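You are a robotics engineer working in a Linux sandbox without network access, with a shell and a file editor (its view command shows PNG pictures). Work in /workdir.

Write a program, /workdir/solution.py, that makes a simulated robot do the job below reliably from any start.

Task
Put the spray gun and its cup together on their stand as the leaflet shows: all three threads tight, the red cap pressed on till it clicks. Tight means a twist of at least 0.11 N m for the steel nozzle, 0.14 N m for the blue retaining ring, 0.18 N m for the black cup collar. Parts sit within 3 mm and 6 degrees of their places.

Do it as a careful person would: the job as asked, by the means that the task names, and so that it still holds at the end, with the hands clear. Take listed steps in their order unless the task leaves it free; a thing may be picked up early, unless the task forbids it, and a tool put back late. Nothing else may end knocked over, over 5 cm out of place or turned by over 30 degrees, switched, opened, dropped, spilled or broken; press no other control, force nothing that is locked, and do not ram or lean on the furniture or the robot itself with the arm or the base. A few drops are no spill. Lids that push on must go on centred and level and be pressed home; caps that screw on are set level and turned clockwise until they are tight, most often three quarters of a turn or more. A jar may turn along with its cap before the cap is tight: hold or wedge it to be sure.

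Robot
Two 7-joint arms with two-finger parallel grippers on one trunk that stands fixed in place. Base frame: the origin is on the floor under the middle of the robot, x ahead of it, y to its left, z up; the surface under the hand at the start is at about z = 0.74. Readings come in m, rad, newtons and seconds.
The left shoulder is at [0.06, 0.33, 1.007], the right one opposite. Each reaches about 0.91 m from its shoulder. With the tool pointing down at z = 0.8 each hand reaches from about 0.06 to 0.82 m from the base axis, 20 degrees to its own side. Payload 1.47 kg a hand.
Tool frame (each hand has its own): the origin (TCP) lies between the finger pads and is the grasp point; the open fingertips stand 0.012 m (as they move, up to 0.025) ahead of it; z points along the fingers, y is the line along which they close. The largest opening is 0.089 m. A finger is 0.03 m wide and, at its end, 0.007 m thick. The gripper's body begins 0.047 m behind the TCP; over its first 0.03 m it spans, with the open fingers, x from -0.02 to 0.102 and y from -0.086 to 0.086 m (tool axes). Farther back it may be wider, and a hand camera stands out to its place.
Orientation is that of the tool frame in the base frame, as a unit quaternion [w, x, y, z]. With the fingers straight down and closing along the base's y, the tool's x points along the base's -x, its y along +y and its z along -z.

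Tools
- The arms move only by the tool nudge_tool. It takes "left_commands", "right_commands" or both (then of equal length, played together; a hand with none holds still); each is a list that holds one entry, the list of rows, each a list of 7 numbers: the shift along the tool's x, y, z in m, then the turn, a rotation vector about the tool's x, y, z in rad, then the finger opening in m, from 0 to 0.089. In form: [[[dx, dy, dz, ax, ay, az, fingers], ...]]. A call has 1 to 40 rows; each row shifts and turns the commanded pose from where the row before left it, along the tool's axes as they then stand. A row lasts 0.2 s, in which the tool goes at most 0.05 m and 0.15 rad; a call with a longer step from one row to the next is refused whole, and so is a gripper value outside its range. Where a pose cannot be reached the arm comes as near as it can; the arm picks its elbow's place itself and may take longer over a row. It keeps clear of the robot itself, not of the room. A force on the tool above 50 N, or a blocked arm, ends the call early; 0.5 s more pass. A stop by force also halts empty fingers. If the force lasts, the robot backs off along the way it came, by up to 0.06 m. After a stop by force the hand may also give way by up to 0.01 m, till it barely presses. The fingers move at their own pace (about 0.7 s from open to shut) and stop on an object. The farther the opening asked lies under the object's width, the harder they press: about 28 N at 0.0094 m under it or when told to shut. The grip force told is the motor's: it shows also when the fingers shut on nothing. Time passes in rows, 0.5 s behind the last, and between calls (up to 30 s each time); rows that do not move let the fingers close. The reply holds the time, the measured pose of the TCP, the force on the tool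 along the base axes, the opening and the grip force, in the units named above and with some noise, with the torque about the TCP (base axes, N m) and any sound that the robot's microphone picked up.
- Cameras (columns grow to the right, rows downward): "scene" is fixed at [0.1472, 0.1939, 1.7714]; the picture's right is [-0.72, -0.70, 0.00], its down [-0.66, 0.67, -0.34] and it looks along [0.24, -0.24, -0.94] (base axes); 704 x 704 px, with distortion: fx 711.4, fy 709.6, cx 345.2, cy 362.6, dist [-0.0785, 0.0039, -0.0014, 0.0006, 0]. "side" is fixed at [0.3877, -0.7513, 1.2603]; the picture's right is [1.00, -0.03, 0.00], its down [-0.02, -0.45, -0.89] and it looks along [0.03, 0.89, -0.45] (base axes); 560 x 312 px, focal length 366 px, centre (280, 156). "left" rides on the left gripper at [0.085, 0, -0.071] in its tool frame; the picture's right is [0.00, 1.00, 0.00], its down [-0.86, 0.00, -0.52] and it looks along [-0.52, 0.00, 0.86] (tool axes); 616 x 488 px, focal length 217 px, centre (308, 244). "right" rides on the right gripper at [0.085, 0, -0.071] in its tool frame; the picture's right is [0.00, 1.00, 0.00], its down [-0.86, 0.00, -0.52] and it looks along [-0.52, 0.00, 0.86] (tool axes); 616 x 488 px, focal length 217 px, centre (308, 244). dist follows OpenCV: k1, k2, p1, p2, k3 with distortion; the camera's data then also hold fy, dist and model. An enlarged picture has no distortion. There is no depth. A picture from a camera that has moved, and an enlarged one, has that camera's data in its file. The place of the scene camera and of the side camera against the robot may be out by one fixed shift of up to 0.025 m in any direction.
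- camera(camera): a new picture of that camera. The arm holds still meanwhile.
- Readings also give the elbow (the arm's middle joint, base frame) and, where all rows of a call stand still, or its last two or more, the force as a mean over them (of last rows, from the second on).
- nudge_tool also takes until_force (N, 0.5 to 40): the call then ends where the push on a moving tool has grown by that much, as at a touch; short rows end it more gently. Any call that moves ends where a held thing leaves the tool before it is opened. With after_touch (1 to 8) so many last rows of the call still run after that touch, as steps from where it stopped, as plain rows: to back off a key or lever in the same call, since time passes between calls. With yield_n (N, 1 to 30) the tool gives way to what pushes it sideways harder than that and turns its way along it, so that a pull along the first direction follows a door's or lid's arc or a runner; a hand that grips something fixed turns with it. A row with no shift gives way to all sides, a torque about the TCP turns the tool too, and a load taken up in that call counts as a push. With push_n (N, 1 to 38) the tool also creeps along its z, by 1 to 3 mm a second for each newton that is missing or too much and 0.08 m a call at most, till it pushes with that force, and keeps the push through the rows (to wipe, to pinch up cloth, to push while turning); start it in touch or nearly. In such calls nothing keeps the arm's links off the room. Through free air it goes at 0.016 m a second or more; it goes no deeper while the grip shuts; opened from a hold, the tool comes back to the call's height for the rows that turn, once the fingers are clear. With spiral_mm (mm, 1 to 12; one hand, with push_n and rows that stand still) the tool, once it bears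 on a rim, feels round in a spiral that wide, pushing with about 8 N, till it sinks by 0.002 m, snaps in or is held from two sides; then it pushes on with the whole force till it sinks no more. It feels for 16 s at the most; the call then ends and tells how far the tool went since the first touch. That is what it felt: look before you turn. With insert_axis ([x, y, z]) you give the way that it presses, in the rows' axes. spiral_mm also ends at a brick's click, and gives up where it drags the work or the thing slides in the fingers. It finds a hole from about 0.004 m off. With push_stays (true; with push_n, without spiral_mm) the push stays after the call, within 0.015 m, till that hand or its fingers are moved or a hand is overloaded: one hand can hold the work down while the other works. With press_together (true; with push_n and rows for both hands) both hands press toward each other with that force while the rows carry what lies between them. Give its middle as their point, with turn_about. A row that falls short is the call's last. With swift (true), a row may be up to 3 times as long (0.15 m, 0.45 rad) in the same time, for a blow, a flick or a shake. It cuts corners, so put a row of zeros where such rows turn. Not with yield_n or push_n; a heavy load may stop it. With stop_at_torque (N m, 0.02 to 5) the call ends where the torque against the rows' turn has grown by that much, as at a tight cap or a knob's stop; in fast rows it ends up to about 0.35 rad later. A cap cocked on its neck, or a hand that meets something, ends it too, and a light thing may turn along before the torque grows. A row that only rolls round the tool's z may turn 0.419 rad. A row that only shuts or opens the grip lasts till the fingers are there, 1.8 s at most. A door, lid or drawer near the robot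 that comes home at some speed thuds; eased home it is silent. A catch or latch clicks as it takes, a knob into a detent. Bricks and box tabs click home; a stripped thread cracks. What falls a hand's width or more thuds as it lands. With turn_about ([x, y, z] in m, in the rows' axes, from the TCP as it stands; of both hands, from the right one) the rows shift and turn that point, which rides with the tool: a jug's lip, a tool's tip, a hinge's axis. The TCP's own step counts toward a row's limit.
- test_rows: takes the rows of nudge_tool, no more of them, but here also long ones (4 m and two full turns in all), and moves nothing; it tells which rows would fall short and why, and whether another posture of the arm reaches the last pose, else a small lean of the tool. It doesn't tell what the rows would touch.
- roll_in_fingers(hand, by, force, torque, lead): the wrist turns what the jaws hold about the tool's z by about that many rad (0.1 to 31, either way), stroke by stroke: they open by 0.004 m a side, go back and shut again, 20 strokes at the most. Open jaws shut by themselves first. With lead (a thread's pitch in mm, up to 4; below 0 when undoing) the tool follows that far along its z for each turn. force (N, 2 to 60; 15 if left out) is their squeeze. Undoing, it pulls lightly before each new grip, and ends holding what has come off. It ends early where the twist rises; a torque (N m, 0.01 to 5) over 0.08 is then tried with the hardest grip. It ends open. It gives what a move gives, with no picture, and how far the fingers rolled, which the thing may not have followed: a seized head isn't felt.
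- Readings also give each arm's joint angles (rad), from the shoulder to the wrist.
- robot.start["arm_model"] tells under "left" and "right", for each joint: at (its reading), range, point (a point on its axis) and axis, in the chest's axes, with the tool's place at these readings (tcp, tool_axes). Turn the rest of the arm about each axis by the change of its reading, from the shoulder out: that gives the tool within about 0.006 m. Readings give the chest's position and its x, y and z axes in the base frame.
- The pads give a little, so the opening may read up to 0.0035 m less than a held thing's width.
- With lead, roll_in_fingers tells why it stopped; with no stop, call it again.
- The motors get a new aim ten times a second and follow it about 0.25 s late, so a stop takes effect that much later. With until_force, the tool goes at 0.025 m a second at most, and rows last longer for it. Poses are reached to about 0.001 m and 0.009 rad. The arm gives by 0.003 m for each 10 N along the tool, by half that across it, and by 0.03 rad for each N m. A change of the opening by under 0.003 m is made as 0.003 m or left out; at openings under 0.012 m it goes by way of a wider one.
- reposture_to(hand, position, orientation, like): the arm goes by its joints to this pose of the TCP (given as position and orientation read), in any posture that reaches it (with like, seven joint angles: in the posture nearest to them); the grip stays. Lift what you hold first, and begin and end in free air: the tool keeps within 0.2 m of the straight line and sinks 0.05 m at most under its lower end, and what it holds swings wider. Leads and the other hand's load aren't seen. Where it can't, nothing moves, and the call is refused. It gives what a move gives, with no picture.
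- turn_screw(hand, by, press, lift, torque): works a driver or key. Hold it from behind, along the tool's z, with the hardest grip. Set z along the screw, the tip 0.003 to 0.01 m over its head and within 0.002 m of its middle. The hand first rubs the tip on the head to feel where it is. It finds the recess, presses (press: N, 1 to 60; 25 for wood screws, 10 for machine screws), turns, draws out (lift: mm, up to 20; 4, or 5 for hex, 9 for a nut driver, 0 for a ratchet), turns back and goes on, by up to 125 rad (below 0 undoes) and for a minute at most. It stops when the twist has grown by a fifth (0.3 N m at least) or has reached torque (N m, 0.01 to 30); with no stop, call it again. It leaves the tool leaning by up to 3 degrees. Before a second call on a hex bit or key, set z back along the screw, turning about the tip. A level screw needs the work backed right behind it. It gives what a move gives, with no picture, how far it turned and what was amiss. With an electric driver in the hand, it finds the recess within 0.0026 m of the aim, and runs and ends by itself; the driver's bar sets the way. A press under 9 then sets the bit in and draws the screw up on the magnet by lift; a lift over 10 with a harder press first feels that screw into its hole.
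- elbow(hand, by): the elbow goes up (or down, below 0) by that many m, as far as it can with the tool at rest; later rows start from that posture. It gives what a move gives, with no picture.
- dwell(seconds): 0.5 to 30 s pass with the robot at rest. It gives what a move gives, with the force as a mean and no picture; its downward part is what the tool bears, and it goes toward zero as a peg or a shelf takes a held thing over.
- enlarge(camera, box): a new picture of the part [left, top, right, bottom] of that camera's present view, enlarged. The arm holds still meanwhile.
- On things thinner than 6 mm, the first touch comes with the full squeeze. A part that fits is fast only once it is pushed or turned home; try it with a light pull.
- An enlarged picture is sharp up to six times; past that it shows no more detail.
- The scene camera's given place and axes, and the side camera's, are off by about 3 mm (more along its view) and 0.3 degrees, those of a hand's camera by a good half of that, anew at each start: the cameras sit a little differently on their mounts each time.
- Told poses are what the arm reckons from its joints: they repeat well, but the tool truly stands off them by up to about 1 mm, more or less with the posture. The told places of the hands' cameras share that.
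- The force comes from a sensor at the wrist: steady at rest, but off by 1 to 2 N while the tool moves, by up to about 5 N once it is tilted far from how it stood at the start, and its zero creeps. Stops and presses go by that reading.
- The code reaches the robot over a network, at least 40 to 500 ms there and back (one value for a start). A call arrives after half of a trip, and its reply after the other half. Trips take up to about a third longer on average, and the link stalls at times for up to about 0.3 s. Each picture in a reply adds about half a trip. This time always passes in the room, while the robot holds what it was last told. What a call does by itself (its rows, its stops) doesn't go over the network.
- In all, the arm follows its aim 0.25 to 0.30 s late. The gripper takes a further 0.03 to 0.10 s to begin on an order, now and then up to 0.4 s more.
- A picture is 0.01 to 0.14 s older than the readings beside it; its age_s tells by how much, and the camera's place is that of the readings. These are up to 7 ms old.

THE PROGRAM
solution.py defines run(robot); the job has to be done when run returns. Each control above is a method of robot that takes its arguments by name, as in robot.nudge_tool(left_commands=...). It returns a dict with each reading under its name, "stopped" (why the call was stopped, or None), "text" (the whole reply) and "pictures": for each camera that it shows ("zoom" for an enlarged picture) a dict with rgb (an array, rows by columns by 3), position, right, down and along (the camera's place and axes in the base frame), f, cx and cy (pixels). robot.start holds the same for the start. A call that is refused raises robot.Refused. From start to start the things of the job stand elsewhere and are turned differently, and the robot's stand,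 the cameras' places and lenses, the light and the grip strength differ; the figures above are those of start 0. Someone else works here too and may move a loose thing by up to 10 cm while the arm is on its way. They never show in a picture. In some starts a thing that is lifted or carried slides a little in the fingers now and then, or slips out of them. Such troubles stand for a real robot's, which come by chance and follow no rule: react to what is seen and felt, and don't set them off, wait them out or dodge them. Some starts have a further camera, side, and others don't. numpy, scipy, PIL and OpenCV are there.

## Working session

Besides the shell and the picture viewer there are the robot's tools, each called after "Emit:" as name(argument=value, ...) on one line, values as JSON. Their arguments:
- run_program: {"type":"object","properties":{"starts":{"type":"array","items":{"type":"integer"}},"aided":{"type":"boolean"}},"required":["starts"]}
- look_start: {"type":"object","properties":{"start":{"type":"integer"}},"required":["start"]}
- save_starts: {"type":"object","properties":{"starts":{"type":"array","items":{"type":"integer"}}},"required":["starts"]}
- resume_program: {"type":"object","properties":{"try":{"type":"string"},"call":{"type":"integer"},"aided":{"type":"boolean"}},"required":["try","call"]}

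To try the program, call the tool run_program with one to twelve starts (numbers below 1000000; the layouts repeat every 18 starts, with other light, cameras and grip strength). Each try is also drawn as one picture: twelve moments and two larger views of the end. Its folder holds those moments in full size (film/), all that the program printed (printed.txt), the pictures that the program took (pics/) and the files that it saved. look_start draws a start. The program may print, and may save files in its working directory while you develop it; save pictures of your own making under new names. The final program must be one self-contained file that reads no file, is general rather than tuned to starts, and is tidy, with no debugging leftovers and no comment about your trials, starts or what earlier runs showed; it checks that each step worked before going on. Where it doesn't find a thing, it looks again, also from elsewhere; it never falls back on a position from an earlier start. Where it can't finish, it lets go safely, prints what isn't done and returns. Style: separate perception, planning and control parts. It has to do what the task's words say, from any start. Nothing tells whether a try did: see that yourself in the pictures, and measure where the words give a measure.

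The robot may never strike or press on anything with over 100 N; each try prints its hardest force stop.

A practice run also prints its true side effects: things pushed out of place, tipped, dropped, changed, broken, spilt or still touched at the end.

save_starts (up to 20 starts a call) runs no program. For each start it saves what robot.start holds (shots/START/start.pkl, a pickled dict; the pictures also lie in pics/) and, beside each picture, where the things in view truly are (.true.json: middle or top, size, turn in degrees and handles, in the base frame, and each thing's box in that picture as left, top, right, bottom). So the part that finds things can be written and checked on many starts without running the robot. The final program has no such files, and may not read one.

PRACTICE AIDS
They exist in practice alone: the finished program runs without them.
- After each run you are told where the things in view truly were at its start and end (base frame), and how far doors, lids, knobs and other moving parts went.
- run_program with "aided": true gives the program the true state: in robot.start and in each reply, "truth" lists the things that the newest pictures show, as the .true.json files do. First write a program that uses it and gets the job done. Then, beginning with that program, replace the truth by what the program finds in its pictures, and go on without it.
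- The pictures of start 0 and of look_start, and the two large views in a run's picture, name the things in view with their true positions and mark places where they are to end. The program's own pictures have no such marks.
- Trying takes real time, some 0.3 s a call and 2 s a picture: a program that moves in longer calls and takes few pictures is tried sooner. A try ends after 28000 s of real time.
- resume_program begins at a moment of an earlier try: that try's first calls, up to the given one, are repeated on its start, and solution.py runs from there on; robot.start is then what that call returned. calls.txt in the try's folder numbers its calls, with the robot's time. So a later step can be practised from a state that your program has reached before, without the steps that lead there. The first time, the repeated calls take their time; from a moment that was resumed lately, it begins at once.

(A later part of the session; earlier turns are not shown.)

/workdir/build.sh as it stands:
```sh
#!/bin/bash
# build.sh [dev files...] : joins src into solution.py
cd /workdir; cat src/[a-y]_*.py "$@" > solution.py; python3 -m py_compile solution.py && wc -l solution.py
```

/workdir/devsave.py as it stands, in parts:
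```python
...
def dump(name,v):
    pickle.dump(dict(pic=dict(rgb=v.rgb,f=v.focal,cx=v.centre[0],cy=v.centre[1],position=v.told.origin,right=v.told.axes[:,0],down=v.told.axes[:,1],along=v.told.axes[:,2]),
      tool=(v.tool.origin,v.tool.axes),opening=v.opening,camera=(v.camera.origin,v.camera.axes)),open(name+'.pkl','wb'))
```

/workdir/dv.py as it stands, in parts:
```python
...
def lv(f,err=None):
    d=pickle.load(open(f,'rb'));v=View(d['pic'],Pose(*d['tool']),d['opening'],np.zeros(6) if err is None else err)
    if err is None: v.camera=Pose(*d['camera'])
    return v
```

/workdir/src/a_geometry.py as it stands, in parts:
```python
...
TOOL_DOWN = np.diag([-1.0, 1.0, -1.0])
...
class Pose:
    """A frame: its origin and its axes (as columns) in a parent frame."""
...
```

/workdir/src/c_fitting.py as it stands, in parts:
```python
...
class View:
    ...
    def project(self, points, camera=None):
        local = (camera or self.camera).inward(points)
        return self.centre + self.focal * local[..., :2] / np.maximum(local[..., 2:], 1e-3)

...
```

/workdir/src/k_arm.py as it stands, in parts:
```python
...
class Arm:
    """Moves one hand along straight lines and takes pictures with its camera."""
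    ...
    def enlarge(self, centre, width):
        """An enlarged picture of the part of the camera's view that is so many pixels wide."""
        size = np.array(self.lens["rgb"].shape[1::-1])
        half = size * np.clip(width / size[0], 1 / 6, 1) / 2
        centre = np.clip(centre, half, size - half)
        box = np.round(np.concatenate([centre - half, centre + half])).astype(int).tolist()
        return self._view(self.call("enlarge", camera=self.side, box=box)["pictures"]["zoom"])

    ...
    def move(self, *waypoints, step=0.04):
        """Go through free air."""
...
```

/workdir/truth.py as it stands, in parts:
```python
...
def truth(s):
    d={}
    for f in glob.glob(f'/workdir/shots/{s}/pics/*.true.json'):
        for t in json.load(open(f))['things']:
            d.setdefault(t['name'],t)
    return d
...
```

```bash
cd /workdir && cat src/g_reach.py src/k_arm.py dv.py truth.py mont.py devsave.py t3.py
```

```text
# =============================================================================
# Planning: what an arm can reach
# =============================================================================

WIDE_OPEN = 0.089


def tool_axes(camera_heading, lean=np.zeros(3)):
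    """A hand that points down with its camera towards a heading, then leant by a rotation vector."""
    return turn(lean) @ turn(UP * (camera_heading - np.pi)) @ TOOL_DOWN


def heading_and_lean(axes):
    axis = np.cross(-UP, axes[:, 2])
    lean = unit(axis) * np.arctan2(norm(axis), -axes[2, 2])
    camera_side = turn(-lean) @ axes[:, 0]
    return np.arctan2(camera_side[1], camera_side[0]), lean


class Reach:
    """An arm's workspace. Its wrist's roll runs from 0 to 2 pi; at both ends the camera faces the shoulder."""

    ROLL_MARGIN = 0.4

    def __init__(self, side, model, chest):
        joints = np.array(model["point"])
        self.side = side
        self.shoulder = joints[0] + chest
        self.span = norm(joints[3] - joints[0]) + norm(joints[4] - joints[3]) - 0.012
        wrist = (np.array(model["tool_axes"]) @ (joints[4] - model["tcp"]))
        self.wrist_back, self.wrist_aside = abs(wrist[2]), norm(wrist[:2])

    def bearing(self, point):
        return np.arctan2(*(point - self.shoulder)[1::-1])

    def spare(self, pose):
        """How much farther the arm could stretch at this pose."""
        way = pose.inward(self.shoulder) + [0, 0, self.wrist_back]
        return self.span - np.hypot(norm(way[:2]) - self.wrist_aside, way[2])

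    def drawn_in(self, pose):
        """The pose, drawn level towards the shoulder as far as needed to be in reach."""
        for _ in range(3):
            pose = pose.shifted(heading(self.bearing(pose.origin)) * min(self.spare(pose), 0))
        return pose

    def roll_of(self, pose):
        return (self.bearing(pose.origin) + np.pi - heading_and_lean(pose.axes)[0]) % (2 * np.pi)

    def roll_towards(self, goal, present):
        """The roll at a goal; just past the nominal end of the range, the wrist stays on its present side."""
        roll = self.roll_of(goal)
        near = present + wrap(roll - present)
        return near if -0.15 < near < 2 * np.pi + 0.15 else roll

    def pose(self, point, roll, lean=np.zeros(3)):
        return Pose(point, tool_axes(self.bearing(np.asarray(point)) + np.pi - roll, lean))

    def between(self, start, start_roll, goal, step):
        """Poses on the straight line from one pose to the next, a row apart."""
        goal_roll = self.roll_towards(goal, start_roll)
        start_lean, goal_lean = heading_and_lean(start.axes)[1], heading_and_lean(goal.axes)[1]
        swing = self.bearing(goal.origin) - self.bearing(start.origin) - (goal_roll - start_roll)
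        count = int(max(norm(goal.origin - start.origin) / step,
                        (abs(swing) + norm(goal_lean - start_lean)) / 0.12)) + 1
        first = heading_and_lean(start.axes)[0]
        return [Pose(start.origin + share * (goal.origin - start.origin),
                     tool_axes(first + share * swing, start_lean + share * (goal_lean - start_lean)))
                for share in np.arange(1, count + 1) / count]


# =============================================================================
# Control: one arm with its hand and camera
# =============================================================================

class Trouble(Exception):
    """A step did not go as planned."""


class Arm:
    """Moves one hand along straight lines and takes pictures with its camera."""

    def __init__(self, robot, side):
        self.robot, self.side = robot, side
        self.reach = Reach(side, robot.start["arm_model"][side], robot.start["chest position"])
        self.lens = robot.start["pictures"][side]
        self.mount_error = np.zeros(6)
        self.reply = robot.start
        self.asked_opening = min(self.opening, WIDE_OPEN)
        self.camera_in_tool = self.pose.inverse() * self._view(self.lens).told

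    # ---- readings ----

    def call(self, control, **arguments):
        reply = getattr(self.robot, control)(**arguments)
        self.reply = {**self.reply, **reply}
        return reply

    def reading(self, name):
        return np.array(self.reply[f"{self.side}_{name}"], float)

    @property
    def pose(self):
        w, x, y, z = self.reading("orientation")
        return Pose(self.reading("position"), Rotation.from_quat([x, y, z, w]).as_matrix())

    @property
    def opening(self):
        return float(self.reading("gripper_width"))

    @property
    def lift_force(self):
        return float(self.reading("contact_force")[2])

    @property
    def roll(self):
        """The wrist's roll, with the whole turns taken from its joint."""
        by_joint = np.pi + self.reading("joint angles")[6] * (1 if self.side == "right" else -1)
        return by_joint + wrap(self.reach.roll_of(self.pose) - by_joint)

    # ---- pictures ----

    def _view(self, picture):
        return View(picture, self.pose, self.opening, self.mount_error)

    def enlarge(self, centre, width):
        """An enlarged picture of the part of the camera's view that is so many pixels wide."""
        size = np.array(self.lens["rgb"].shape[1::-1])
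        half = size * np.clip(width / size[0], 1 / 6, 1) / 2
        centre = np.clip(centre, half, size - half)
        box = np.round(np.concatenate([centre - half, centre + half])).astype(int).tolist()
        return self._view(self.call("enlarge", camera=self.side, box=box)["pictures"]["zoom"])

    def look_at(self, point, radius):
        """An enlarged picture of a ball in space."""
        local = (self.pose * self.camera_in_tool).inward(point)
        depth = max(local[2], 0.03)
        centre = np.array([self.lens["cx"], self.lens["cy"]]) + self.lens["f"] * local[:2] / depth
        return self.enlarge(centre, 2.6 * self.lens["f"] * radius * norm(local) / depth ** 2)

    # ---- motion ----

    def rows(self, waypoints, step=0.04):
        """Rows that lead through the waypoints and keep the wrist within its range."""
        rows, last, roll = [], self.pose, self.roll
        for goal in waypoints:
            for pose in self.reach.between(last, roll, goal, step):
                move = last.inverse() * pose
                rows.append([*move.origin.tolist(), *turn_vector(move.axes).tolist(), self.asked_opening])
                last = pose
            roll = self.reach.roll_towards(goal, roll)
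        return rows

    def still(self, count):
        return [[0.0] * 6 + [self.asked_opening]] * count

    def play(self, rows, **options):
        """Play rows; returns why they were stopped, or None."""
        for first in range(0, len(rows), 40):
            options[f"{self.side}_commands"] = [rows[first:first + 40]]
            stopped = self.call("nudge_tool", **options)["stopped"]
            if stopped:
                return stopped
        return None

    def move(self, *waypoints, step=0.04):
        """Go through free air."""
        for _ in range(3):
            stopped = self.play(self.rows(waypoints, step) + self.still(2))
            miss = self.pose.inverse() * waypoints[-1]
            if stopped:
                raise Trouble(f"the {self.side} arm was stopped: {stopped}")
            if norm(miss.origin) < 3 * MM and norm(turn_vector(miss.axes)) < 0.03:
                return
            waypoints = waypoints[-1:]
        raise Trouble(f"the {self.side} arm fell short by {norm(miss.origin):.3f} m")

    def set_opening(self, opening):
        self.asked_opening = float(np.clip(opening, 0, WIDE_OPEN))
        self.play(self.still(4))
import glob,pickle,sys
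exec(''.join(open(f).read() for f in sorted(glob.glob('/workdir/src/[a-y]_*.py'))))
from rect import grid
CAM_IN_TOOL=Pose([0.085,0,-0.071],np.array([[0,1,0],[-0.8566,0,-0.516],[-0.516,0,0.8566]]).T)
def loadview(f,opening=0.0887,err=np.zeros(6)):
    p=pickle.load(open(f,'rb'))
    if isinstance(p,dict):
        cam=Pose(p['position'],np.stack([p['right'],p['down'],p['along']],1))
        return View(p,cam*CAM_IN_TOOL.inverse(),opening,err)
    return p
def overlay(view,shape,pose,others=(),size=450,text='',pad=1.35,gamma=0.75):
    pts,n,found,tr=snap(view,shape,pose,0.4*MM,others)
    allp=view.project(pose.outward(shape.edges(pose.inward(view.camera.origin))[0]))
    c=(allp.min(0)+allp.max(0))/2;h=(allp.max(0)-allp.min(0)).max()/2*pad;k=size/2/h
    M=np.array([[k,0,size/2-k*(c[0]-.5)-.5],[0,k,size/2-k*(c[1]-.5)-.5]])
    im=cv2.warpAffine(np.ascontiguousarray(view.rgb[:,:,::-1]),M,(size,size),flags=cv2.INTER_CUBIC)
    im=(255*(im/255.)**gamma).astype('uint8')
    for p,t in zip(view.project(pose.outward(pts)),tr):
        q=(p-c)*k+size/2-.5
        cv2.circle(im,(int(q[0]*16),int(q[1]*16)),12,(0,255,0) if t>0.5 else (255,0,255),-1,cv2.LINE_AA,4)
    cv2.putText(im,text,(2,12),0,0.45,(0,0,0),3);cv2.putText(im,text,(2,12),0,0.45,(0,255,255))
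    return im
def lv(f,err=None):
    d=pickle.load(open(f,'rb'));v=View(d['pic'],Pose(*d['tool']),d['opening'],np.zeros(6) if err is None else err)
    if err is None: v.camera=Pose(*d['camera'])
    return v
import json,glob,pickle
def truth(s):
    d={}
    for f in glob.glob(f'/workdir/shots/{s}/pics/*.true.json'):
        for t in json.load(open(f))['things']:
            d.setdefault(t['name'],t)
    return d
if __name__=='__main__':
    for s in range(18):
        d=truth(s)
        st=pickle.load(open(f'shots/{s}/start.pkl','rb'))
        print('start',s,list(st['pictures']),st['left_position'],st['right_position'],st['chest position'],st['pictures']['scene']['position'],st['pictures']['left']['f'],st['pictures']['right']['f'])
        for n in sorted(d): print('   ',n,d[n]['centre'],d[n]['size'],d[n]['yaw'],d[n]['tilt'],d[n]['foot_top_z'])
import sys
from PIL import Image, ImageDraw
def mont(out,files,cols,size=None,label=True):
    ims=[Image.open(f).convert('RGB') for f in files]
    if size: ims=[im.resize((size,int(size*im.height/im.width)),Image.LANCZOS) for im in ims]
    w=max(i.width for i in ims);h=max(i.height for i in ims)
    W=Image.new('RGB',(w*cols,h*((len(ims)+cols-1)//cols)))
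    for i,im in enumerate(ims):
        if label: ImageDraw.Draw(im).text((2,2),files[i].split('/')[-1][:-4],fill=(255,255,0))
        W.paste(im,((i%cols)*w,(i//cols)*h))
    W.save(out)
if __name__=='__main__':
    mont('/workdir/pics/'+sys.argv[1]+'.png',sys.argv[4:],int(sys.argv[2]),int(sys.argv[3]))

import pickle
def dump(name,v):
    pickle.dump(dict(pic=dict(rgb=v.rgb,f=v.focal,cx=v.centre[0],cy=v.centre[1],position=v.told.origin,right=v.told.axes[:,0],down=v.told.axes[:,1],along=v.told.axes[:,2]),
      tool=(v.tool.origin,v.tool.axes),opening=v.opening,camera=(v.camera.origin,v.camera.axes)),open(name+'.pkl','wb'))
from dv import *
from shapes0 import OUT
R='runs/008_start11/'
def aim(v,sh,g,reach=0.006):
    f=locate([v],sh,g,reach)
    f=refine([v],sh,f.pose)
    return f
def calib(obs,marks):
    # obs: (view,pixel,mark index)
    def res(x):
        r=[]
        for v,px,i in obs:
            P=marks[i]+x[6+3*i:9+3*i]
            cam=v.corrected(x[:6]);d=cam.axes@np.r_[(px-v.centre)/v.focal,1]
            r.append(np.cross(unit(d),P-cam.origin)/0.0003)
        return np.concatenate(r+[x[:3]/0.002,x[3:6]/0.004,x[6:]/0.01])
    s=least_squares(res,np.zeros(6+3*len(marks)),x_scale=0.001)
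    return s.x,norm(s.fun[:3*len(obs)].reshape(-1,3))*0.3
if __name__=='__main__':
  import shapes1
  OUT=shapes1.OUT
  marks=[np.array([0.568,0.055,0.884]),np.array([0.566,0.160,0.748])]
  E={}
  for s in('left','right'):
    obs=[]
    for i,(n,cnt) in enumerate((('gun',15),('seat',5))):
        for k in range(cnt):
            v=lv(R+f'{s}_{n}{k}.pkl');f=aim(v,Shape(OUT[n]),Pose(marks[i]))
            if f.support>0.3: obs.append((v,v.project(f.pose.origin),i))
            print(s,n,k,np.round((f.pose.origin-marks[i])*1000,2),round(f.support,2))
    for sub in(range(len(obs)),range(5),range(10),[0,2,4,10,12,14],[0,2,4,5,7,9],[1,3,6,8,11,13]):
        x,r=calib([obs[i] for i in sub],marks);print(np.round(x*1000,2),np.round(r,2))
    E[s]=calib(obs,marks)[0]
  pickle.dump(E,open(R+'cal.pkl','wb'))
```

View /workdir/start0/pics/000_scene.png

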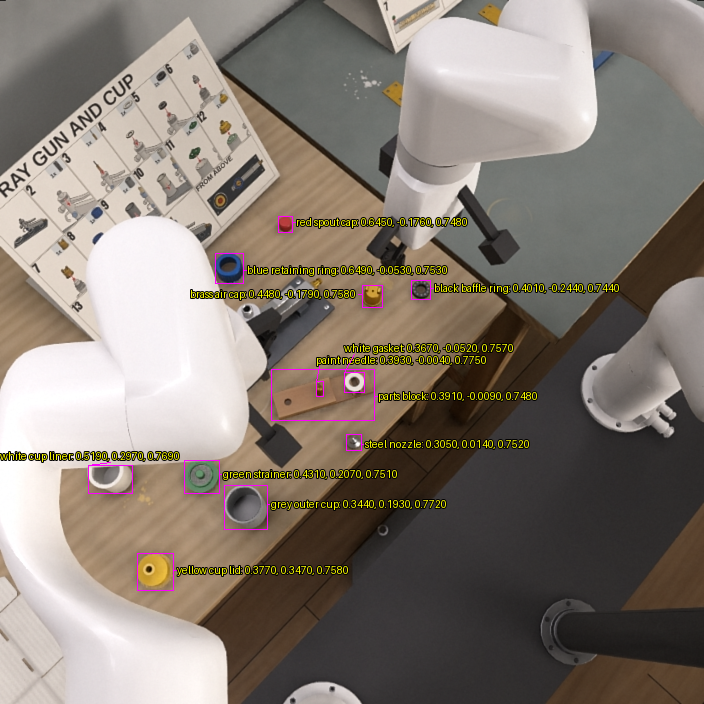

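```bash
cd /workdir && cat ex4.py ex3.py devlib.py; ls runs/007_start11 runs/007_start11/pics | head -60; python3 - <<'E'
from truth import truth
import numpy as np
for s in (0,11):
    d=truth(s)
    for n in sorted(d): print(s,n,d[n]['centre'],d[n]['size'],d[n]['yaw'],d[n]['foot_top_z'])
E
```

```text
def run(robot):
    T={t['name']:t for t in robot.start['truth']}
    pickle.dump(robot.start['truth'],open('truth.pkl','wb'))
    A={s:Arm(robot,s) for s in('left','right')}
    G=np.array([0.568,0.055,0.884]);S=np.array([0.566,0.160,0.755])
    def park(a): a.move(a.reach.pose([0.33,0.42*np.sign(a.reach.shoulder[1]),1.08],np.clip(a.roll,0.6,5.6)))
    for a in A.values(): park(a)
    print(A['left'].reach.__dict__)
    for s,a in A.items():
        k=0
        rolls=[0.6,1.9,3.2,4.5,5.7]
        if s=='left': rolls=rolls[::-1]
        for z,dx,dy in((0.95,0,0),(0.95,0.07,0.0),(1.06,0.0,0.06)):
            for r in rolls:
                p=a.reach.pose([G[0],G[1],z],r); p=a.reach.drawn_in(p.shifted(-p.axes[:,0]*dx+p.axes[:,1]*dy))
                a.move(p)
                dump(f'{s}_gun{k}',a.look_at(G-[0,0,0.01],0.03))
                if z<1 and dx==0: dump(f'{s}_seat{k}',a.look_at(S,0.04))
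                print(s,k,round(r,2),round(a.roll,2),a.reading('joint angles'))
                k+=1
            rolls=rolls[::-1]
        for name,t in T.items():
            c=np.array(t['centre'])
            if name=='parts block' or (c[1]>0.07)!=(s=='left'): continue
            k=0
            for r,dx,z in((0.6,0.085,0.935),(0.6,-0.10,0.935),(2.8,-0.09,0.935),(2.8,0.03,0.935)):
                if s=='left': r=2*np.pi-r
                if c[0]>0.62 and r>2 and r<4: r=1.7 if s=='right' else 4.6
                p=a.reach.pose([c[0],c[1],z+0.0],r); p=a.reach.drawn_in(p.shifted(-p.axes[:,0]*dx))
                a.move(p)
                dump(f"{s}_{name.split()[-1]+name[:2]}{k}",a.look_at(c,max(t['size'])*0.7+0.005));k+=1
        park(a)
def run(robot):
    d=Dev(robot)
    pickle.dump(robot.start.get('truth'),open('truth.pkl','wb'))
    for h,y in(('left',0.22),('right',-0.14)):
        pass
    for h,y in sorted((('left',0.22),('right',-0.14)),key=lambda a:-abs(a[1])):
        d.move(h,[0.49,y,1.15],DOWN)
    for h,y in(('left',0.22),('right',-0.14)):
        ref=d.cam(h,h+'_base')
        u0=60 if h=='left' else 150
        k=0
        for u in (u0,u0+200):
            for v in(0,140):
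                d.zoom(h,[u,v,u+205,v+162],f'{h}_t{k}');k+=1
    r=robot.test_rows(right_commands=[[[-0.3,0,0.3,0,0,0,0.08],[0,0,0,0,0,-1.5,0.08]]]);print({k:v for k,v in r.items()})
    r=robot.test_rows(right_commands=[[[-0.1,0,0.3,0,0,0,0.08],[0,0,0,0,0,1.5,0.08]]]);print({k:v for k,v in r.items()})
import numpy as np, cv2, pickle
from scipy.spatial.transform import Rotation as Rot
def quat2R(q): return Rot.from_quat([q[1],q[2],q[3],q[0]]).as_matrix()
DOWN=np.array([[-1,0,0],[0,1,0],[0,0,-1.]])
def Rz(a): return Rot.from_rotvec([0,0,a]).as_matrix()
def Ry(a): return Rot.from_rotvec([0,a,0]).as_matrix()
def Rx(a): return Rot.from_rotvec([a,0,0]).as_matrix()
def project(pic,P):
    P=np.atleast_2d(P)-pic['position']
    x=P@pic['right'];y=P@pic['down'];z=P@pic['along']
    x=x/z;y=y/z
    if 'dist' in pic and pic['dist'] is not None:
        k1,k2,p1,p2,k3=pic['dist'];r2=x*x+y*y;k=1+k1*r2+k2*r2*r2+k3*r2**3
        x,y=x*k+2*p1*x*y+p2*(r2+2*x*x),y*k+p1*(r2+2*y*y)+2*p2*x*y
    return np.stack([pic['cx']+pic['f']*x,pic['cy']+pic.get('fy',pic['f'])*y],1)
class Dev:
    def __init__(s,robot):
        s.r=robot;s.last=robot.start;s.w={h:robot.start[h+'_gripper_width'] for h in('left','right')};s.n=0
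    def pose(s,h): return np.array(s.last[h+'_position']),quat2R(s.last[h+'_orientation'])
    def rows(s,h,p,R,w=None,step=0.04,rstep=0.14):
        p0,R0=s.pose(h); R=R0 if R is None else R
        if w is not None: s.w[h]=w
        rv=Rot.from_matrix(R0.T@R).as_rotvec(); d=np.array(p)-p0
        n=max(1,int(np.ceil(max(np.linalg.norm(d)/step,np.linalg.norm(rv)/rstep))))
        rows=[];Rc=R0
        for i in range(n):
            rows.append([*(Rc.T@d/n),*(rv/n),min(s.w[h],0.089)]);Rc=Rc@Rot.from_rotvec(rv/n).as_matrix()
        return [[float(x) for x in r] for r in rows]
    def move(s,h,p,R=None,w=None,step=0.04,**k):
        rows=s.rows(h,p,R,w,step)
        for i in range(0,len(rows),40):
            s.last=s.r.nudge_tool(**{h+'_commands':[rows[i:i+40]]},**k)
        p1,R1=s.pose(h)
        if s.last['stopped'] or np.linalg.norm(p1-p)>0.003: print('move',h,np.round(p,4),'err',np.round(p1-p,4),'stop',s.last['stopped'],'pics',list(s.last.get('pictures',{})))
        return s.last
    def save(s,name,pic):
        pickle.dump(pic,open(f'{name}.pkl','wb'))
        cv2.imwrite(f'{name}.png',np.ascontiguousarray(pic['rgb'][:,:,::-1]))
    def zoom(s,cam,box,name):
        H,W=s.r.start['pictures'][cam]['rgb'].shape[:2]; box=np.clip(box,0,[W,H,W,H]); r=s.r.enlarge(camera=cam,box=[int(round(b)) for b in box]); z=r['pictures']['zoom']; s.save(name,z)
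        return z
    def cam(s,cam,name):
        r=s.r.camera(camera=cam); z=r['pictures'][cam]; s.save(name,z); s.last={**s.last,**r}; return z
runs/007_start11:
calls.txt
film
film.png
left_base.pkl
left_base.png
left_t0.pkl
left_t0.png
left_t1.pkl
left_t1.png
left_t2.pkl
left_t2.png
left_t3.pkl
left_t3.png
pics
printed.txt
right_base.pkl
right_base.png
right_t0.pkl
right_t0.png
right_t1.pkl
right_t1.png
right_t2.pkl
right_t2.png
right_t3.pkl
right_t3.png
solution.py
truth.pkl

runs/007_start11/pics:
000_left.json
000_left.png
000_right.json
000_right.png
000_scene.json
000_scene.png
000_side.json
000_side.png
003_left.json
003_left.png
004_zoom.json
004_zoom.png
005_zoom.json
005_zoom.png
006_zoom.json
006_zoom.png
007_zoom.json
007_zoom.png
008_right.json
008_right.png
009_zoom.json
009_zoom.png
010_zoom.json
010_zoom.png
011_zoom.json
011_zoom.png
012_zoom.json
012_zoom.png
0 black baffle ring [0.401, -0.244, 0.744] [0.03, 0.03, 0.009] 102.0 [0.74, 0.749]
0 black cup collar [0.618, 0.176, 0.748] [0.06, 0.06, 0.016] 78.0 [0.74, 0.756]
0 blue retaining ring [0.649, -0.053, 0.753] [0.043, 0.043, 0.026] -92.0 [0.74, 0.766]
0 brass air cap [0.448, -0.179, 0.758] [0.031, 0.031, 0.037] 33.0 [0.74, 0.777]
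0 green strainer [0.431, 0.207, 0.751] [0.051, 0.051, 0.022] -112.0 [0.74, 0.762]
0 grey outer cup [0.344, 0.193, 0.772] [0.052, 0.052, 0.064] 19.0 [0.74, 0.804]
0 needle spring [0.427, 0.088, 0.752] [0.009, 0.009, 0.024] -104.0 [0.74, 0.764]
0 paint needle [0.393, -0.004, 0.775] [0.009, 0.009, 0.059] -119.0 [0.746, 0.805]
0 parts block [0.391, -0.009, 0.748] [0.15, 0.04, 0.016] -119.0 [0.74, 0.756]
0 red spout cap [0.645, -0.176, 0.748] [0.022, 0.022, 0.017] -102.0 [0.74, 0.757]
0 steel nozzle [0.305, 0.014, 0.752] [0.021, 0.021, 0.024] 163.0 [0.74, 0.764]
0 white cup liner [0.519, 0.297, 0.769] [0.051, 0.051, 0.058] 87.0 [0.74, 0.798]
0 white gasket [0.367, -0.052, 0.757] [0.03, 0.03, 0.003] -119.0 [0.756, 0.759]
0 yellow cup lid [0.377, 0.347, 0.758] [0.051, 0.051, 0.036] -87.0 [0.74, 0.776]
11 black baffle ring [0.558, -0.16, 0.744] [0.03, 0.03, 0.009] -136.0 [0.74, 0.749]
11 black cup collar [0.674, 0.081, 0.748] [0.06, 0.06, 0.016] 142.0 [0.74, 0.756]
11 blue retaining ring [0.486, -0.163, 0.753] [0.043, 0.043, 0.026] 58.0 [0.74, 0.766]
11 brass air cap [0.492, -0.229, 0.758] [0.031, 0.031, 0.037] -14.0 [0.74, 0.777]
11 green strainer [0.379, -0.06, 0.751] [0.051, 0.051, 0.022] 32.0 [0.74, 0.762]
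11 grey outer cup [0.661, 0.364, 0.772] [0.052, 0.052, 0.064] 173.0 [0.74, 0.804]
11 needle spring [0.557, 0.106, 0.76] [0.009, 0.009, 0.024] 121.0 [0.748, 0.772]
11 paint needle [0.472, -0.03, 0.775] [0.009, 0.009, 0.059] -85.0 [0.746, 0.805]
11 parts block [0.472, -0.035, 0.748] [0.15, 0.04, 0.016] -85.0 [0.74, 0.756]
11 red spout cap [0.47, 0.116, 0.748] [0.022, 0.022, 0.017] 96.0 [0.74, 0.757]
11 steel nozzle [0.658, -0.078, 0.752] [0.021, 0.021, 0.024] 80.0 [0.74, 0.764]
11 white cup liner [0.621, 0.251, 0.769] [0.051, 0.051, 0.058] 76.0 [0.74, 0.798]
11 white gasket [0.477, -0.084, 0.757] [0.03, 0.03, 0.003] -85.0 [0.756, 0.759]
11 yellow cup lid [0.397, 0.168, 0.758] [0.051, 0.051, 0.036] -155.0 [0.74, 0.776]
```

```bash
cd /workdir && python3 - <<'E'
import pickle,numpy as np
for s in range(18):
    st=pickle.load(open(f'shots/{s}/start.pkl','rb'))
    print(s,st['left_position'],st['right_position'],st['chest position'],np.round(st['chest axes'][0],3))
E
cat > ex5.py <<'E'
def run(robot):
    pickle.dump(robot.start.get('truth'),open('truth.pkl','wb'))
    A={s:Arm(robot,s) for s in('left','right')}
    for s,y in (('left',0.22),('right',-0.14)):
        A[s].move(Pose([0.49,y,1.15],TOOL_DOWN))
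    for s,u0 in (('left',60),('right',150)):
        k=0
        for u in (u0,u0+200):
            for v in (0,140):
                dump(f'{s}_t{k}',A[s].enlarge(np.array([u+102.5,v+81]),205));k+=1
E
./build.sh devsave.py ex5.py
```

```text
0 [0.3641, 0.1442, 1.1318] [0.3619, -0.1497, 1.0855] [-0.0, 0.0001, 1.0069] [1. 0. 0.]
1 [0.4439, 0.1309, 1.0571] [0.4159, -0.2028, 1.0831] [-0.0, -0.0002, 1.0071] [1. 0. 0.]
2 [0.3636, 0.1474, 1.1172] [0.3442, -0.1867, 1.1032] [-0.0, 0.0001, 1.0069] [1. 0. 0.]
3 [0.3628, 0.1471, 1.1264] [0.3461, -0.1829, 1.1498] [-0.0001, -0.0001, 1.0071] [1. 0. 0.]
4 [0.3556, 0.1645, 1.1004] [0.419, -0.1961, 1.0456] [-0.0001, -0.0, 1.007] [1. 0. 0.]
5 [0.3585, 0.1567, 1.1501] [0.4032, -0.2268, 1.0882] [0.0001, -0.0, 1.0069] [1. 0. 0.]
6 [0.3495, 0.1767, 1.1426] [0.4338, -0.1602, 1.0563] [-0.0, 0.0001, 1.0071] [1. 0. 0.]
7 [0.3856, 0.067, 1.141] [0.3897, -0.2492, 1.1104] [-0.0, 0.0001, 1.0071] [1. 0. 0.]
8 [0.3893, 0.2503, 1.1216] [0.3738, -0.1174, 1.0884] [0.0001, 0.0001, 1.0071] [1. 0. 0.]
9 [0.3801, 0.093, 1.0717] [0.3245, -0.2192, 1.1306] [0.0001, 0.0, 1.007] [1. 0. 0.]
10 [0.3836, 0.0775, 1.1418] [0.3903, -0.2486, 1.0803] [0.0002, -0.0002, 1.0071] [1. 0. 0.]
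11 [0.4119, 0.2113, 1.0788] [0.4354, -0.1578, 1.053] [0.0, -0.0002, 1.0069] [1. 0. 0.]
12 [0.3863, 0.0635, 1.1471] [0.3689, -0.2801, 1.0762] [0.0, 0.0001, 1.0069] [1. 0. 0.]
13 [0.3858, 0.0666, 1.1463] [0.3368, -0.2, 1.1434] [0.0, 0.0001, 1.0069] [1. 0. 0.]
14 [0.426, 0.1821, 1.0555] [0.3603, -0.153, 1.0865] [-0.0, -0.0, 1.0072] [1. 0. 0.]
15 [0.4008, 0.3527, 1.1431] [0.4628, -0.0131, 1.0744] [-0.0, -0.0, 1.0071] [1. 0. 0.]
16 [0.35, 0.1748, 1.098] [0.4295, -0.1716, 1.0731] [0.0002, -0.0, 1.0069] [1. 0. 0.]
17 [0.3449, 0.1842, 1.1515] [0.4273, -0.1774, 1.0651] [-0.0001, 0.0001, 1.0069] [1. 0. 0.]
503 solution.py
```

Emit:
run_program(starts=[0,1,2,3,4,6,7,8])

```text
start 0: the program ran to its end; ended at 8 s after 10 calls; force stops 0; side effects: none; picture: runs/009_start0/film.png
truly, at the start (base frame, m): needle spring middle [0.427, 0.088, 0.752], turned -104.0 degrees; paint needle middle [0.393, -0.004, 0.775], turned -119.0 degrees; white gasket middle [0.367, -0.052, 0.757], turned -119.0 degrees; black baffle ring middle [0.401, -0.244, 0.744], turned 102.0 degrees; brass air cap middle [0.448, -0.179, 0.758], turned 33.0 degrees; grey outer cup middle [0.344, 0.193, 0.772], turned 19.0 degrees; white cup liner middle [0.519, 0.297, 0.769], turned 87.0 degrees; green strainer middle [0.431, 0.207, 0.751], turned -112.0 degrees; yellow cup lid middle [0.377, 0.347, 0.758], turned -87.0 degrees; steel nozzle middle [0.305, 0.014, 0.752], turned 163.0 degrees; blue retaining ring middle [0.649, -0.053, 0.753], turned -92.0 degrees; black cup collar middle [0.618, 0.176, 0.748], turned 78.0 degrees; red spout cap middle [0.645, -0.176, 0.748], turned -102.0 degrees; parts block middle [0.391, -0.009, 0.748], turned -119.0 degrees
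truly, at the end (base frame, m): needle spring middle [0.427, 0.088, 0.752], turned -104.0 degrees; paint needle middle [0.393, -0.004, 0.775], turned -119.0 degrees; white gasket middle [0.367, -0.052, 0.757], turned -119.0 degrees; black baffle ring middle [0.401, -0.244, 0.744], turned 102.0 degrees; brass air cap middle [0.448, -0.179, 0.758], turned 33.0 degrees; grey outer cup middle [0.344, 0.193, 0.772], turned 19.0 degrees; white cup liner middle [0.519, 0.297, 0.769], turned 87.0 degrees; green strainer middle [0.431, 0.207, 0.751], turned -112.0 degrees; yellow cup lid middle [0.377, 0.347, 0.758], turned -87.0 degrees; steel nozzle middle [0.305, 0.014, 0.752], turned 163.0 degrees; blue retaining ring middle [0.649, -0.053, 0.753], turned -92.0 degrees; black cup collar middle [0.618, 0.176, 0.748], turned 78.0 degrees; red spout cap middle [0.645, -0.176, 0.748], turned -102.0 degrees; parts block middle [0.391, -0.009, 0.748], turned -119.0 degrees

start 1: the program ran to its end; ended at 7 s after 10 calls; force stops 0; side effects: none; picture: runs/009_start1/film.png
truly, at the start (base frame, m): needle spring middle [0.607, -0.034, 0.752], turned -60.0 degrees; paint needle middle [0.362, 0.073, 0.775], turned -64.0 degrees; white gasket middle [0.386, 0.024, 0.757], turned -64.0 degrees; black baffle ring middle [0.647, -0.04, 0.744], turned 170.0 degrees; brass air cap middle [0.414, -0.087, 0.758], turned -107.0 degrees; grey outer cup middle [0.586, 0.244, 0.772], turned -90.0 degrees; white cup liner middle [0.612, 0.038, 0.769], turned -123.0 degrees; green strainer middle [0.446, 0.266, 0.751], turned 111.0 degrees; yellow cup lid middle [0.352, 0.244, 0.758], turned -92.0 degrees; steel nozzle middle [0.43, -0.22, 0.752], turned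 3.0 degrees; blue retaining ring middle [0.522, -0.128, 0.753], turned 11.0 degrees; black cup collar middle [0.623, 0.152, 0.748], turned 72.0 degrees; red spout cap middle [0.622, -0.213, 0.748], turned -161.0 degrees; parts block middle [0.364, 0.069, 0.748], turned -64.0 degrees; green thumb nut middle [0.523, -0.474, 0.748], turned 90.0 degrees
truly, at the end (base frame, m): needle spring middle [0.607, -0.034, 0.752], turned -60.0 degrees; paint needle middle [0.362, 0.073, 0.775], turned -64.0 degrees; white gasket middle [0.386, 0.024, 0.757], turned -64.0 degrees; black baffle ring middle [0.647, -0.04, 0.744], turned 170.0 degrees; brass air cap middle [0.414, -0.087, 0.758], turned -107.0 degrees; grey outer cup middle [0.586, 0.244, 0.772], turned -90.0 degrees; white cup liner middle [0.612, 0.038, 0.769], turned -123.0 degrees; green strainer middle [0.446, 0.266, 0.751], turned 111.0 degrees; yellow cup lid middle [0.352, 0.244, 0.758], turned -92.0 degrees; steel nozzle middle [0.43, -0.22, 0.752], turned 3.0 degrees; blue retaining ring middle [0.522, -0.128, 0.753], turned 11.0 degrees; black cup collar middle [0.623, 0.152, 0.748], turned 72.0 degrees; red spout cap middle [0.622, -0.213, 0.748], turned -161.0 degrees; parts block middle [0.364, 0.069, 0.748], turned -64.0 degrees

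start 2: the program ran to its end; ended at 5 s after 10 calls; force stops 0; side effects: none; picture: runs/009_start2/film.png
truly, at the start (base frame, m): needle spring middle [0.325, 0.122, 0.752], turned 162.0 degrees; paint needle middle [0.401, 0.026, 0.775], turned -87.0 degrees; white gasket middle [0.403, -0.028, 0.757], turned -87.0 degrees; black baffle ring middle [0.612, -0.118, 0.744], turned 122.0 degrees; brass air cap middle [0.388, -0.263, 0.758], turned -123.0 degrees; grey outer cup middle [0.627, 0.311, 0.772], turned -177.0 degrees; white cup liner middle [0.385, 0.156, 0.769], turned -160.0 degrees; green strainer middle [0.431, 0.287, 0.751], turned -159.0 degrees; yellow cup lid middle [0.381, -0.143, 0.758], turned -170.0 degrees; steel nozzle middle [0.455, -0.139, 0.752], turned 128.0 degrees; blue retaining ring middle [0.649, 0.066, 0.753], turned -148.0 degrees; black cup collar middle [0.645, 0.154, 0.748], turned -12.0 degrees; red spout cap middle [0.572, -0.207, 0.748], turned -100.0 degrees; parts block middle [0.401, 0.021, 0.748], turned -87.0 degrees
truly, at the end (base frame, m): needle spring middle [0.325, 0.122, 0.752], turned 162.0 degrees; paint needle middle [0.401, 0.026, 0.775], turned -87.0 degrees; white gasket middle [0.403, -0.028, 0.757], turned -87.0 degrees; black baffle ring middle [0.612, -0.118, 0.744], turned 122.0 degrees; brass air cap middle [0.388, -0.263, 0.758], turned -123.0 degrees; grey outer cup middle [0.627, 0.311, 0.772], turned -177.0 degrees; white cup liner middle [0.385, 0.156, 0.769], turned -160.0 degrees; green strainer middle [0.431, 0.287, 0.751], turned -159.0 degrees; yellow cup lid middle [0.381, -0.143, 0.758], turned -170.0 degrees; steel nozzle middle [0.455, -0.139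, 0.752], turned 128.0 degrees; blue retaining ring middle [0.649, 0.066, 0.753], turned -148.0 degrees; black cup collar middle [0.645, 0.154, 0.748], turned -12.0 degrees; red spout cap middle [0.572, -0.207, 0.748], turned -100.0 degrees; parts block middle [0.401, 0.021, 0.748], turned -87.0 degrees

start 3: the program ran to its end; ended at 7 s after 10 calls; force stops 0; side effects: none; picture: runs/009_start3/film.png
truly, at the start (base frame, m): needle spring middle [0.671, 0.305, 0.752], turned 84.0 degrees; paint needle middle [0.518, -0.023, 0.775], turned -98.0 degrees; white gasket middle [0.51, -0.078, 0.757], turned -98.0 degrees; black baffle ring middle [0.503, -0.174, 0.744], turned 18.0 degrees; brass air cap middle [0.72, -0.053, 0.758], turned -163.0 degrees; grey outer cup middle [0.651, 0.17, 0.772], turned -124.0 degrees; white cup liner middle [0.497, 0.205, 0.769], turned 62.0 degrees; green strainer middle [0.75, 0.25, 0.751], turned -132.0 degrees; yellow cup lid middle [0.426, -0.02, 0.758], turned -142.0 degrees; steel nozzle middle [0.718, -0.265, 0.752], turned -60.0 degrees; blue retaining ring middle [0.759, -0.168, 0.753], turned -16.0 degrees; black cup collar middle [0.734, 0.052, 0.748], turned -77.0 degrees; red spout cap middle [0.66, -0.248, 0.748], turned 77.0 degrees; parts block middle [0.518, -0.028, 0.748], turned -98.0 degrees
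truly, at the end (base frame, m): needle spring middle [0.671, 0.305, 0.752], turned 84.0 degrees; paint needle middle [0.518, -0.023, 0.775], turned -98.0 degrees; white gasket middle [0.51, -0.078, 0.757], turned -98.0 degrees; black baffle ring middle [0.503, -0.174, 0.744], turned 18.0 degrees; brass air cap middle [0.72, -0.053, 0.758], turned -163.0 degrees; grey outer cup middle [0.651, 0.17, 0.772], turned -124.0 degrees; white cup liner middle [0.497, 0.205, 0.769], turned 62.0 degrees; green strainer middle [0.75, 0.25, 0.751], turned -132.0 degrees; yellow cup lid middle [0.426, -0.02, 0.758], turned -142.0 degrees; steel nozzle middle [0.718, -0.265, 0.752], turned -60.0 degrees; blue retaining ring middle [0.759, -0.168, 0.753], turned -16.0 degrees; black cup collar middle [0.734, 0.052, 0.748], turned -77.0 degrees; red spout cap middle [0.66, -0.248, 0.748], turned 77.0 degrees; parts block middle [0.518, -0.028, 0.748], turned -98.0 degrees

start 4: the program ran to its end; ended at 5 s after 10 calls; force stops 0; side effects: none; picture: runs/009_start4/film.png
truly, at the start (base frame, m): needle spring middle [0.396, -0.202, 0.752], turned 66.0 degrees; paint needle middle [0.414, 0.135, 0.775], turned -89.0 degrees; white gasket middle [0.415, 0.08, 0.757], turned -89.0 degrees; black baffle ring middle [0.331, -0.035, 0.744], turned 128.0 degrees; brass air cap middle [0.424, -0.246, 0.758], turned -49.0 degrees; grey outer cup middle [0.363, 0.272, 0.772], turned 129.0 degrees; white cup liner middle [0.614, 0.33, 0.769], turned -76.0 degrees; green strainer middle [0.603, 0.083, 0.751], turned -60.0 degrees; yellow cup lid middle [0.336, 0.041, 0.758], turned 68.0 degrees; steel nozzle middle [0.445, -0.006, 0.752], turned 177.0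 degrees; blue retaining ring middle [0.516, -0.176, 0.753], turned 58.0 degrees; black cup collar middle [0.632, 0.197, 0.748], turned -137.0 degrees; red spout cap middle [0.588, -0.223, 0.748], turned 38.0 degrees; parts block middle [0.414, 0.13, 0.748], turned -89.0 degrees; green thumb nut middle [0.523, -0.474, 0.748], turned 90.0 degrees; steel washer middle [0.59, -0.472, 0.757], turned 90.0 degrees
truly, at the end (base frame, m): needle spring middle [0.396, -0.202, 0.752], turned 66.0 degrees; paint needle middle [0.414, 0.135, 0.775], turned -89.0 degrees; white gasket middle [0.415, 0.08, 0.757], turned -89.0 degrees; black baffle ring middle [0.331, -0.035, 0.744], turned 128.0 degrees; brass air cap middle [0.424, -0.246, 0.758], turned -49.0 degrees; grey outer cup middle [0.363, 0.272, 0.772], turned 129.0 degrees; white cup liner middle [0.614, 0.33, 0.769], turned -76.0 degrees; green strainer middle [0.603, 0.083, 0.751], turned -60.0 degrees; yellow cup lid middle [0.336, 0.041, 0.758], turned 68.0 degrees; steel nozzle middle [0.445, -0.006, 0.752], turned 177.0 degrees; blue retaining ring middle [0.516, -0.176, 0.753], turned 58.0 degrees; black cup collar middle [0.632, 0.197, 0.748], turned -137.0 degrees; red spout cap middle [0.588, -0.223, 0.748], turned 38.0 degrees; parts block middle [0.414, 0.13, 0.748], turned -89.0 degrees

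start 6: the program ran to its end; ended at 5 s after 10 calls; force stops 0; side effects: none; picture: runs/009_start6/film.png
truly, at the start (base frame, m): needle spring middle [0.479, -0.062, 0.752], turned 15.0 degrees; paint needle middle [0.501, 0.057, 0.775], turned -81.0 degrees; white gasket middle [0.51, 0.003, 0.757], turned -81.0 degrees; black baffle ring middle [0.726, -0.11, 0.744], turned 4.0 degrees; brass air cap middle [0.414, 0.075, 0.758], turned 51.0 degrees; grey outer cup middle [0.438, 0.209, 0.772], turned 11.0 degrees; white cup liner middle [0.505, 0.329, 0.769], turned 38.0 degrees; green strainer middle [0.559, 0.207, 0.751], turned -22.0 degrees; yellow cup lid middle [0.612, 0.342, 0.758], turned 147.0 degrees; steel nozzle middle [0.476, -0.192, 0.752], turned 72.0 degrees; blue retaining ring middle [0.775, 0.093, 0.753], turned 98.0 degrees; black cup collar middle [0.751, -0.003, 0.748], turned 42.0 degrees; red spout cap middle [0.431, -0.031, 0.748], turned 33.0 degrees; parts block middle [0.502, 0.052, 0.748], turned -81.0 degrees
truly, at the end (base frame, m): needle spring middle [0.479, -0.062, 0.752], turned 15.0 degrees; paint needle middle [0.501, 0.057, 0.775], turned -81.0 degrees; white gasket middle [0.51, 0.003, 0.757], turned -81.0 degrees; black baffle ring middle [0.726, -0.11, 0.744], turned 4.0 degrees; brass air cap middle [0.414, 0.075, 0.758], turned 51.0 degrees; grey outer cup middle [0.438, 0.209, 0.772], turned 11.0 degrees; white cup liner middle [0.505, 0.329, 0.769], turned 38.0 degrees; green strainer middle [0.559, 0.207, 0.751], turned -22.0 degrees; yellow cup lid middle [0.612, 0.342, 0.758], turned 147.0 degrees; steel nozzle middle [0.476, -0.192, 0.752], turned 72.0 degrees; blue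 retaining ring middle [0.775, 0.093, 0.753], turned 98.0 degrees; black cup collar middle [0.751, -0.003, 0.748], turned 42.0 degrees; red spout cap middle [0.431, -0.031, 0.748], turned 33.0 degrees; parts block middle [0.502, 0.052, 0.748], turned -81.0 degrees

start 7: the program ran to its end; ended at 5 s after 10 calls; force stops 0; side effects: none; picture: runs/009_start7/film.png
truly, at the start (base frame, m): needle spring middle [0.376, -0.171, 0.752], turned -174.0 degrees; paint needle middle [0.389, 0.063, 0.775], turned -75.0 degrees; white gasket middle [0.404, 0.01, 0.757], turned -75.0 degrees; black baffle ring middle [0.312, 0.141, 0.744], turned -7.0 degrees; brass air cap middle [0.529, -0.261, 0.758], turned -67.0 degrees; grey outer cup middle [0.622, 0.176, 0.772], turned -2.0 degrees; white cup liner middle [0.398, 0.184, 0.769], turned -161.0 degrees; green strainer middle [0.522, 0.176, 0.751], turned 5.0 degrees; yellow cup lid middle [0.346, -0.076, 0.758], turned 137.0 degrees; steel nozzle middle [0.537, -0.208, 0.752], turned 173.0 degrees; blue retaining ring middle [0.653, -0.299, 0.753], turned 100.0 degrees; black cup collar middle [0.635, -0.02, 0.748], turned 12.0 degrees; red spout cap middle [0.346, -0.267, 0.748], turned 110.0 degrees; parts block middle [0.39, 0.058, 0.748], turned -75.0 degrees
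truly, at the end (base frame, m): needle spring middle [0.376, -0.171, 0.752], turned -174.0 degrees; paint needle middle [0.389, 0.063, 0.775], turned -75.0 degrees; white gasket middle [0.404, 0.01, 0.757], turned -75.0 degrees; black baffle ring middle [0.312, 0.141, 0.744], turned -7.0 degrees; brass air cap middle [0.529, -0.261, 0.758], turned -67.0 degrees; grey outer cup middle [0.622, 0.176, 0.772], turned -2.0 degrees; white cup liner middle [0.398, 0.184, 0.769], turned -161.0 degrees; green strainer middle [0.522, 0.176, 0.751], turned 5.0 degrees; yellow cup lid middle [0.346, -0.076, 0.758], turned 137.0 degrees; steel nozzle middle [0.537, -0.208, 0.752], turned 173.0 degrees; blue retaining ring middle [0.653, -0.299, 0.753], turned 100.0 degrees; black cup collar middle [0.635, -0.02, 0.748], turned 12.0 degrees; red spout cap middle [0.346, -0.267, 0.748], turned 110.0 degrees; orange brush box middle [0.585, 0.375, 0.748], turned -6.0 degrees; parts block middle [0.39, 0.058, 0.748], turned -75.0 degrees

start 8: the program ran to its end; ended at 5 s after 10 calls; force stops 0; side effects: none; picture: runs/009_start8/film.png
truly, at the start (base frame, m): needle spring middle [0.465, 0.235, 0.752], turned 95.0 degrees; paint needle middle [0.407, 0.056, 0.775], turned -95.0 degrees; white gasket middle [0.402, 0.001, 0.757], turned -95.0 degrees; black baffle ring middle [0.353, -0.125, 0.744], turned 48.0 degrees; brass air cap middle [0.379, -0.191, 0.758], turned -32.0 degrees; grey outer cup middle [0.616, 0.116, 0.772], turned -15.0 degrees; white cup liner middle [0.617, 0.326, 0.769], turned 150.0 degrees; green strainer middle [0.385, 0.364, 0.751], turned 44.0 degrees; yellow cup lid middle [0.317, -0.014, 0.758], turned 165.0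 degrees; steel nozzle middle [0.445, -0.096, 0.752], turned -111.0 degrees; blue retaining ring middle [0.618, 0.001, 0.753], turned -145.0 degrees; black cup collar middle [0.383, 0.216, 0.748], turned 163.0 degrees; red spout cap middle [0.462, 0.0, 0.748], turned -105.0 degrees; parts block middle [0.406, 0.051, 0.748], turned -95.0 degrees
truly, at the end (base frame, m): needle spring middle [0.465, 0.235, 0.752], turned 95.0 degrees; paint needle middle [0.407, 0.056, 0.775], turned -95.0 degrees; white gasket middle [0.402, 0.001, 0.757], turned -95.0 degrees; black baffle ring middle [0.353, -0.125, 0.744], turned 48.0 degrees; brass air cap middle [0.379, -0.191, 0.758], turned -32.0 degrees; grey outer cup middle [0.616, 0.116, 0.772], turned -15.0 degrees; white cup liner middle [0.617, 0.326, 0.769], turned 150.0 degrees; green strainer middle [0.385, 0.364, 0.751], turned 44.0 degrees; yellow cup lid middle [0.317, -0.014, 0.758], turned 165.0 degrees; steel nozzle middle [0.445, -0.096, 0.752], turned -111.0 degrees; blue retaining ring middle [0.618, 0.001, 0.753], turned -145.0 degrees; black cup collar middle [0.383, 0.216, 0.748], turned 163.0 degrees; red spout cap middle [0.462, 0.0, 0.748], turned -105.0 degrees; parts block middle [0.406, 0.051, 0.748], turned -95.0 degrees
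```

```bash
cd /workdir && cat > t5.py <<'E'
from dv import *
def plan_view(views,z,res=0.001,x=(0.25,0.88),y=(-0.42,0.52)):
    X,Y=np.meshgrid(np.arange(x[1],x[0],-res),np.arange(y[1],y[0],-res),indexing='ij')
    P=np.stack([X,Y,np.full_like(X,z)],-1)
    out=np.zeros(X.shape+(3,),np.uint8)
    for v in views:
        px=v.project(P);ok=((px>1)&(px<v.size-1)).all(-1)
        out[ok]=cv2.remap(v.rgb,(px-.5).astype('f4'),None,cv2.INTER_LINEAR)[ok]
    return out
if __name__=='__main__':
    ims=[]
    for s,h in ((1,'left'),(3,'right'),(7,'left'),(8,'right')):
        ims.append(plan_view([lv(f'runs/009_start{s}/{h}_t{k}.pkl') for k in range(4)],0.745))
    cv2.imwrite('pics/a.png',np.vstack([np.hstack(ims[:2]),np.hstack(ims[2:])])[:,:,::-1])
E
python3 t5.py
```

```text
(no output)
```

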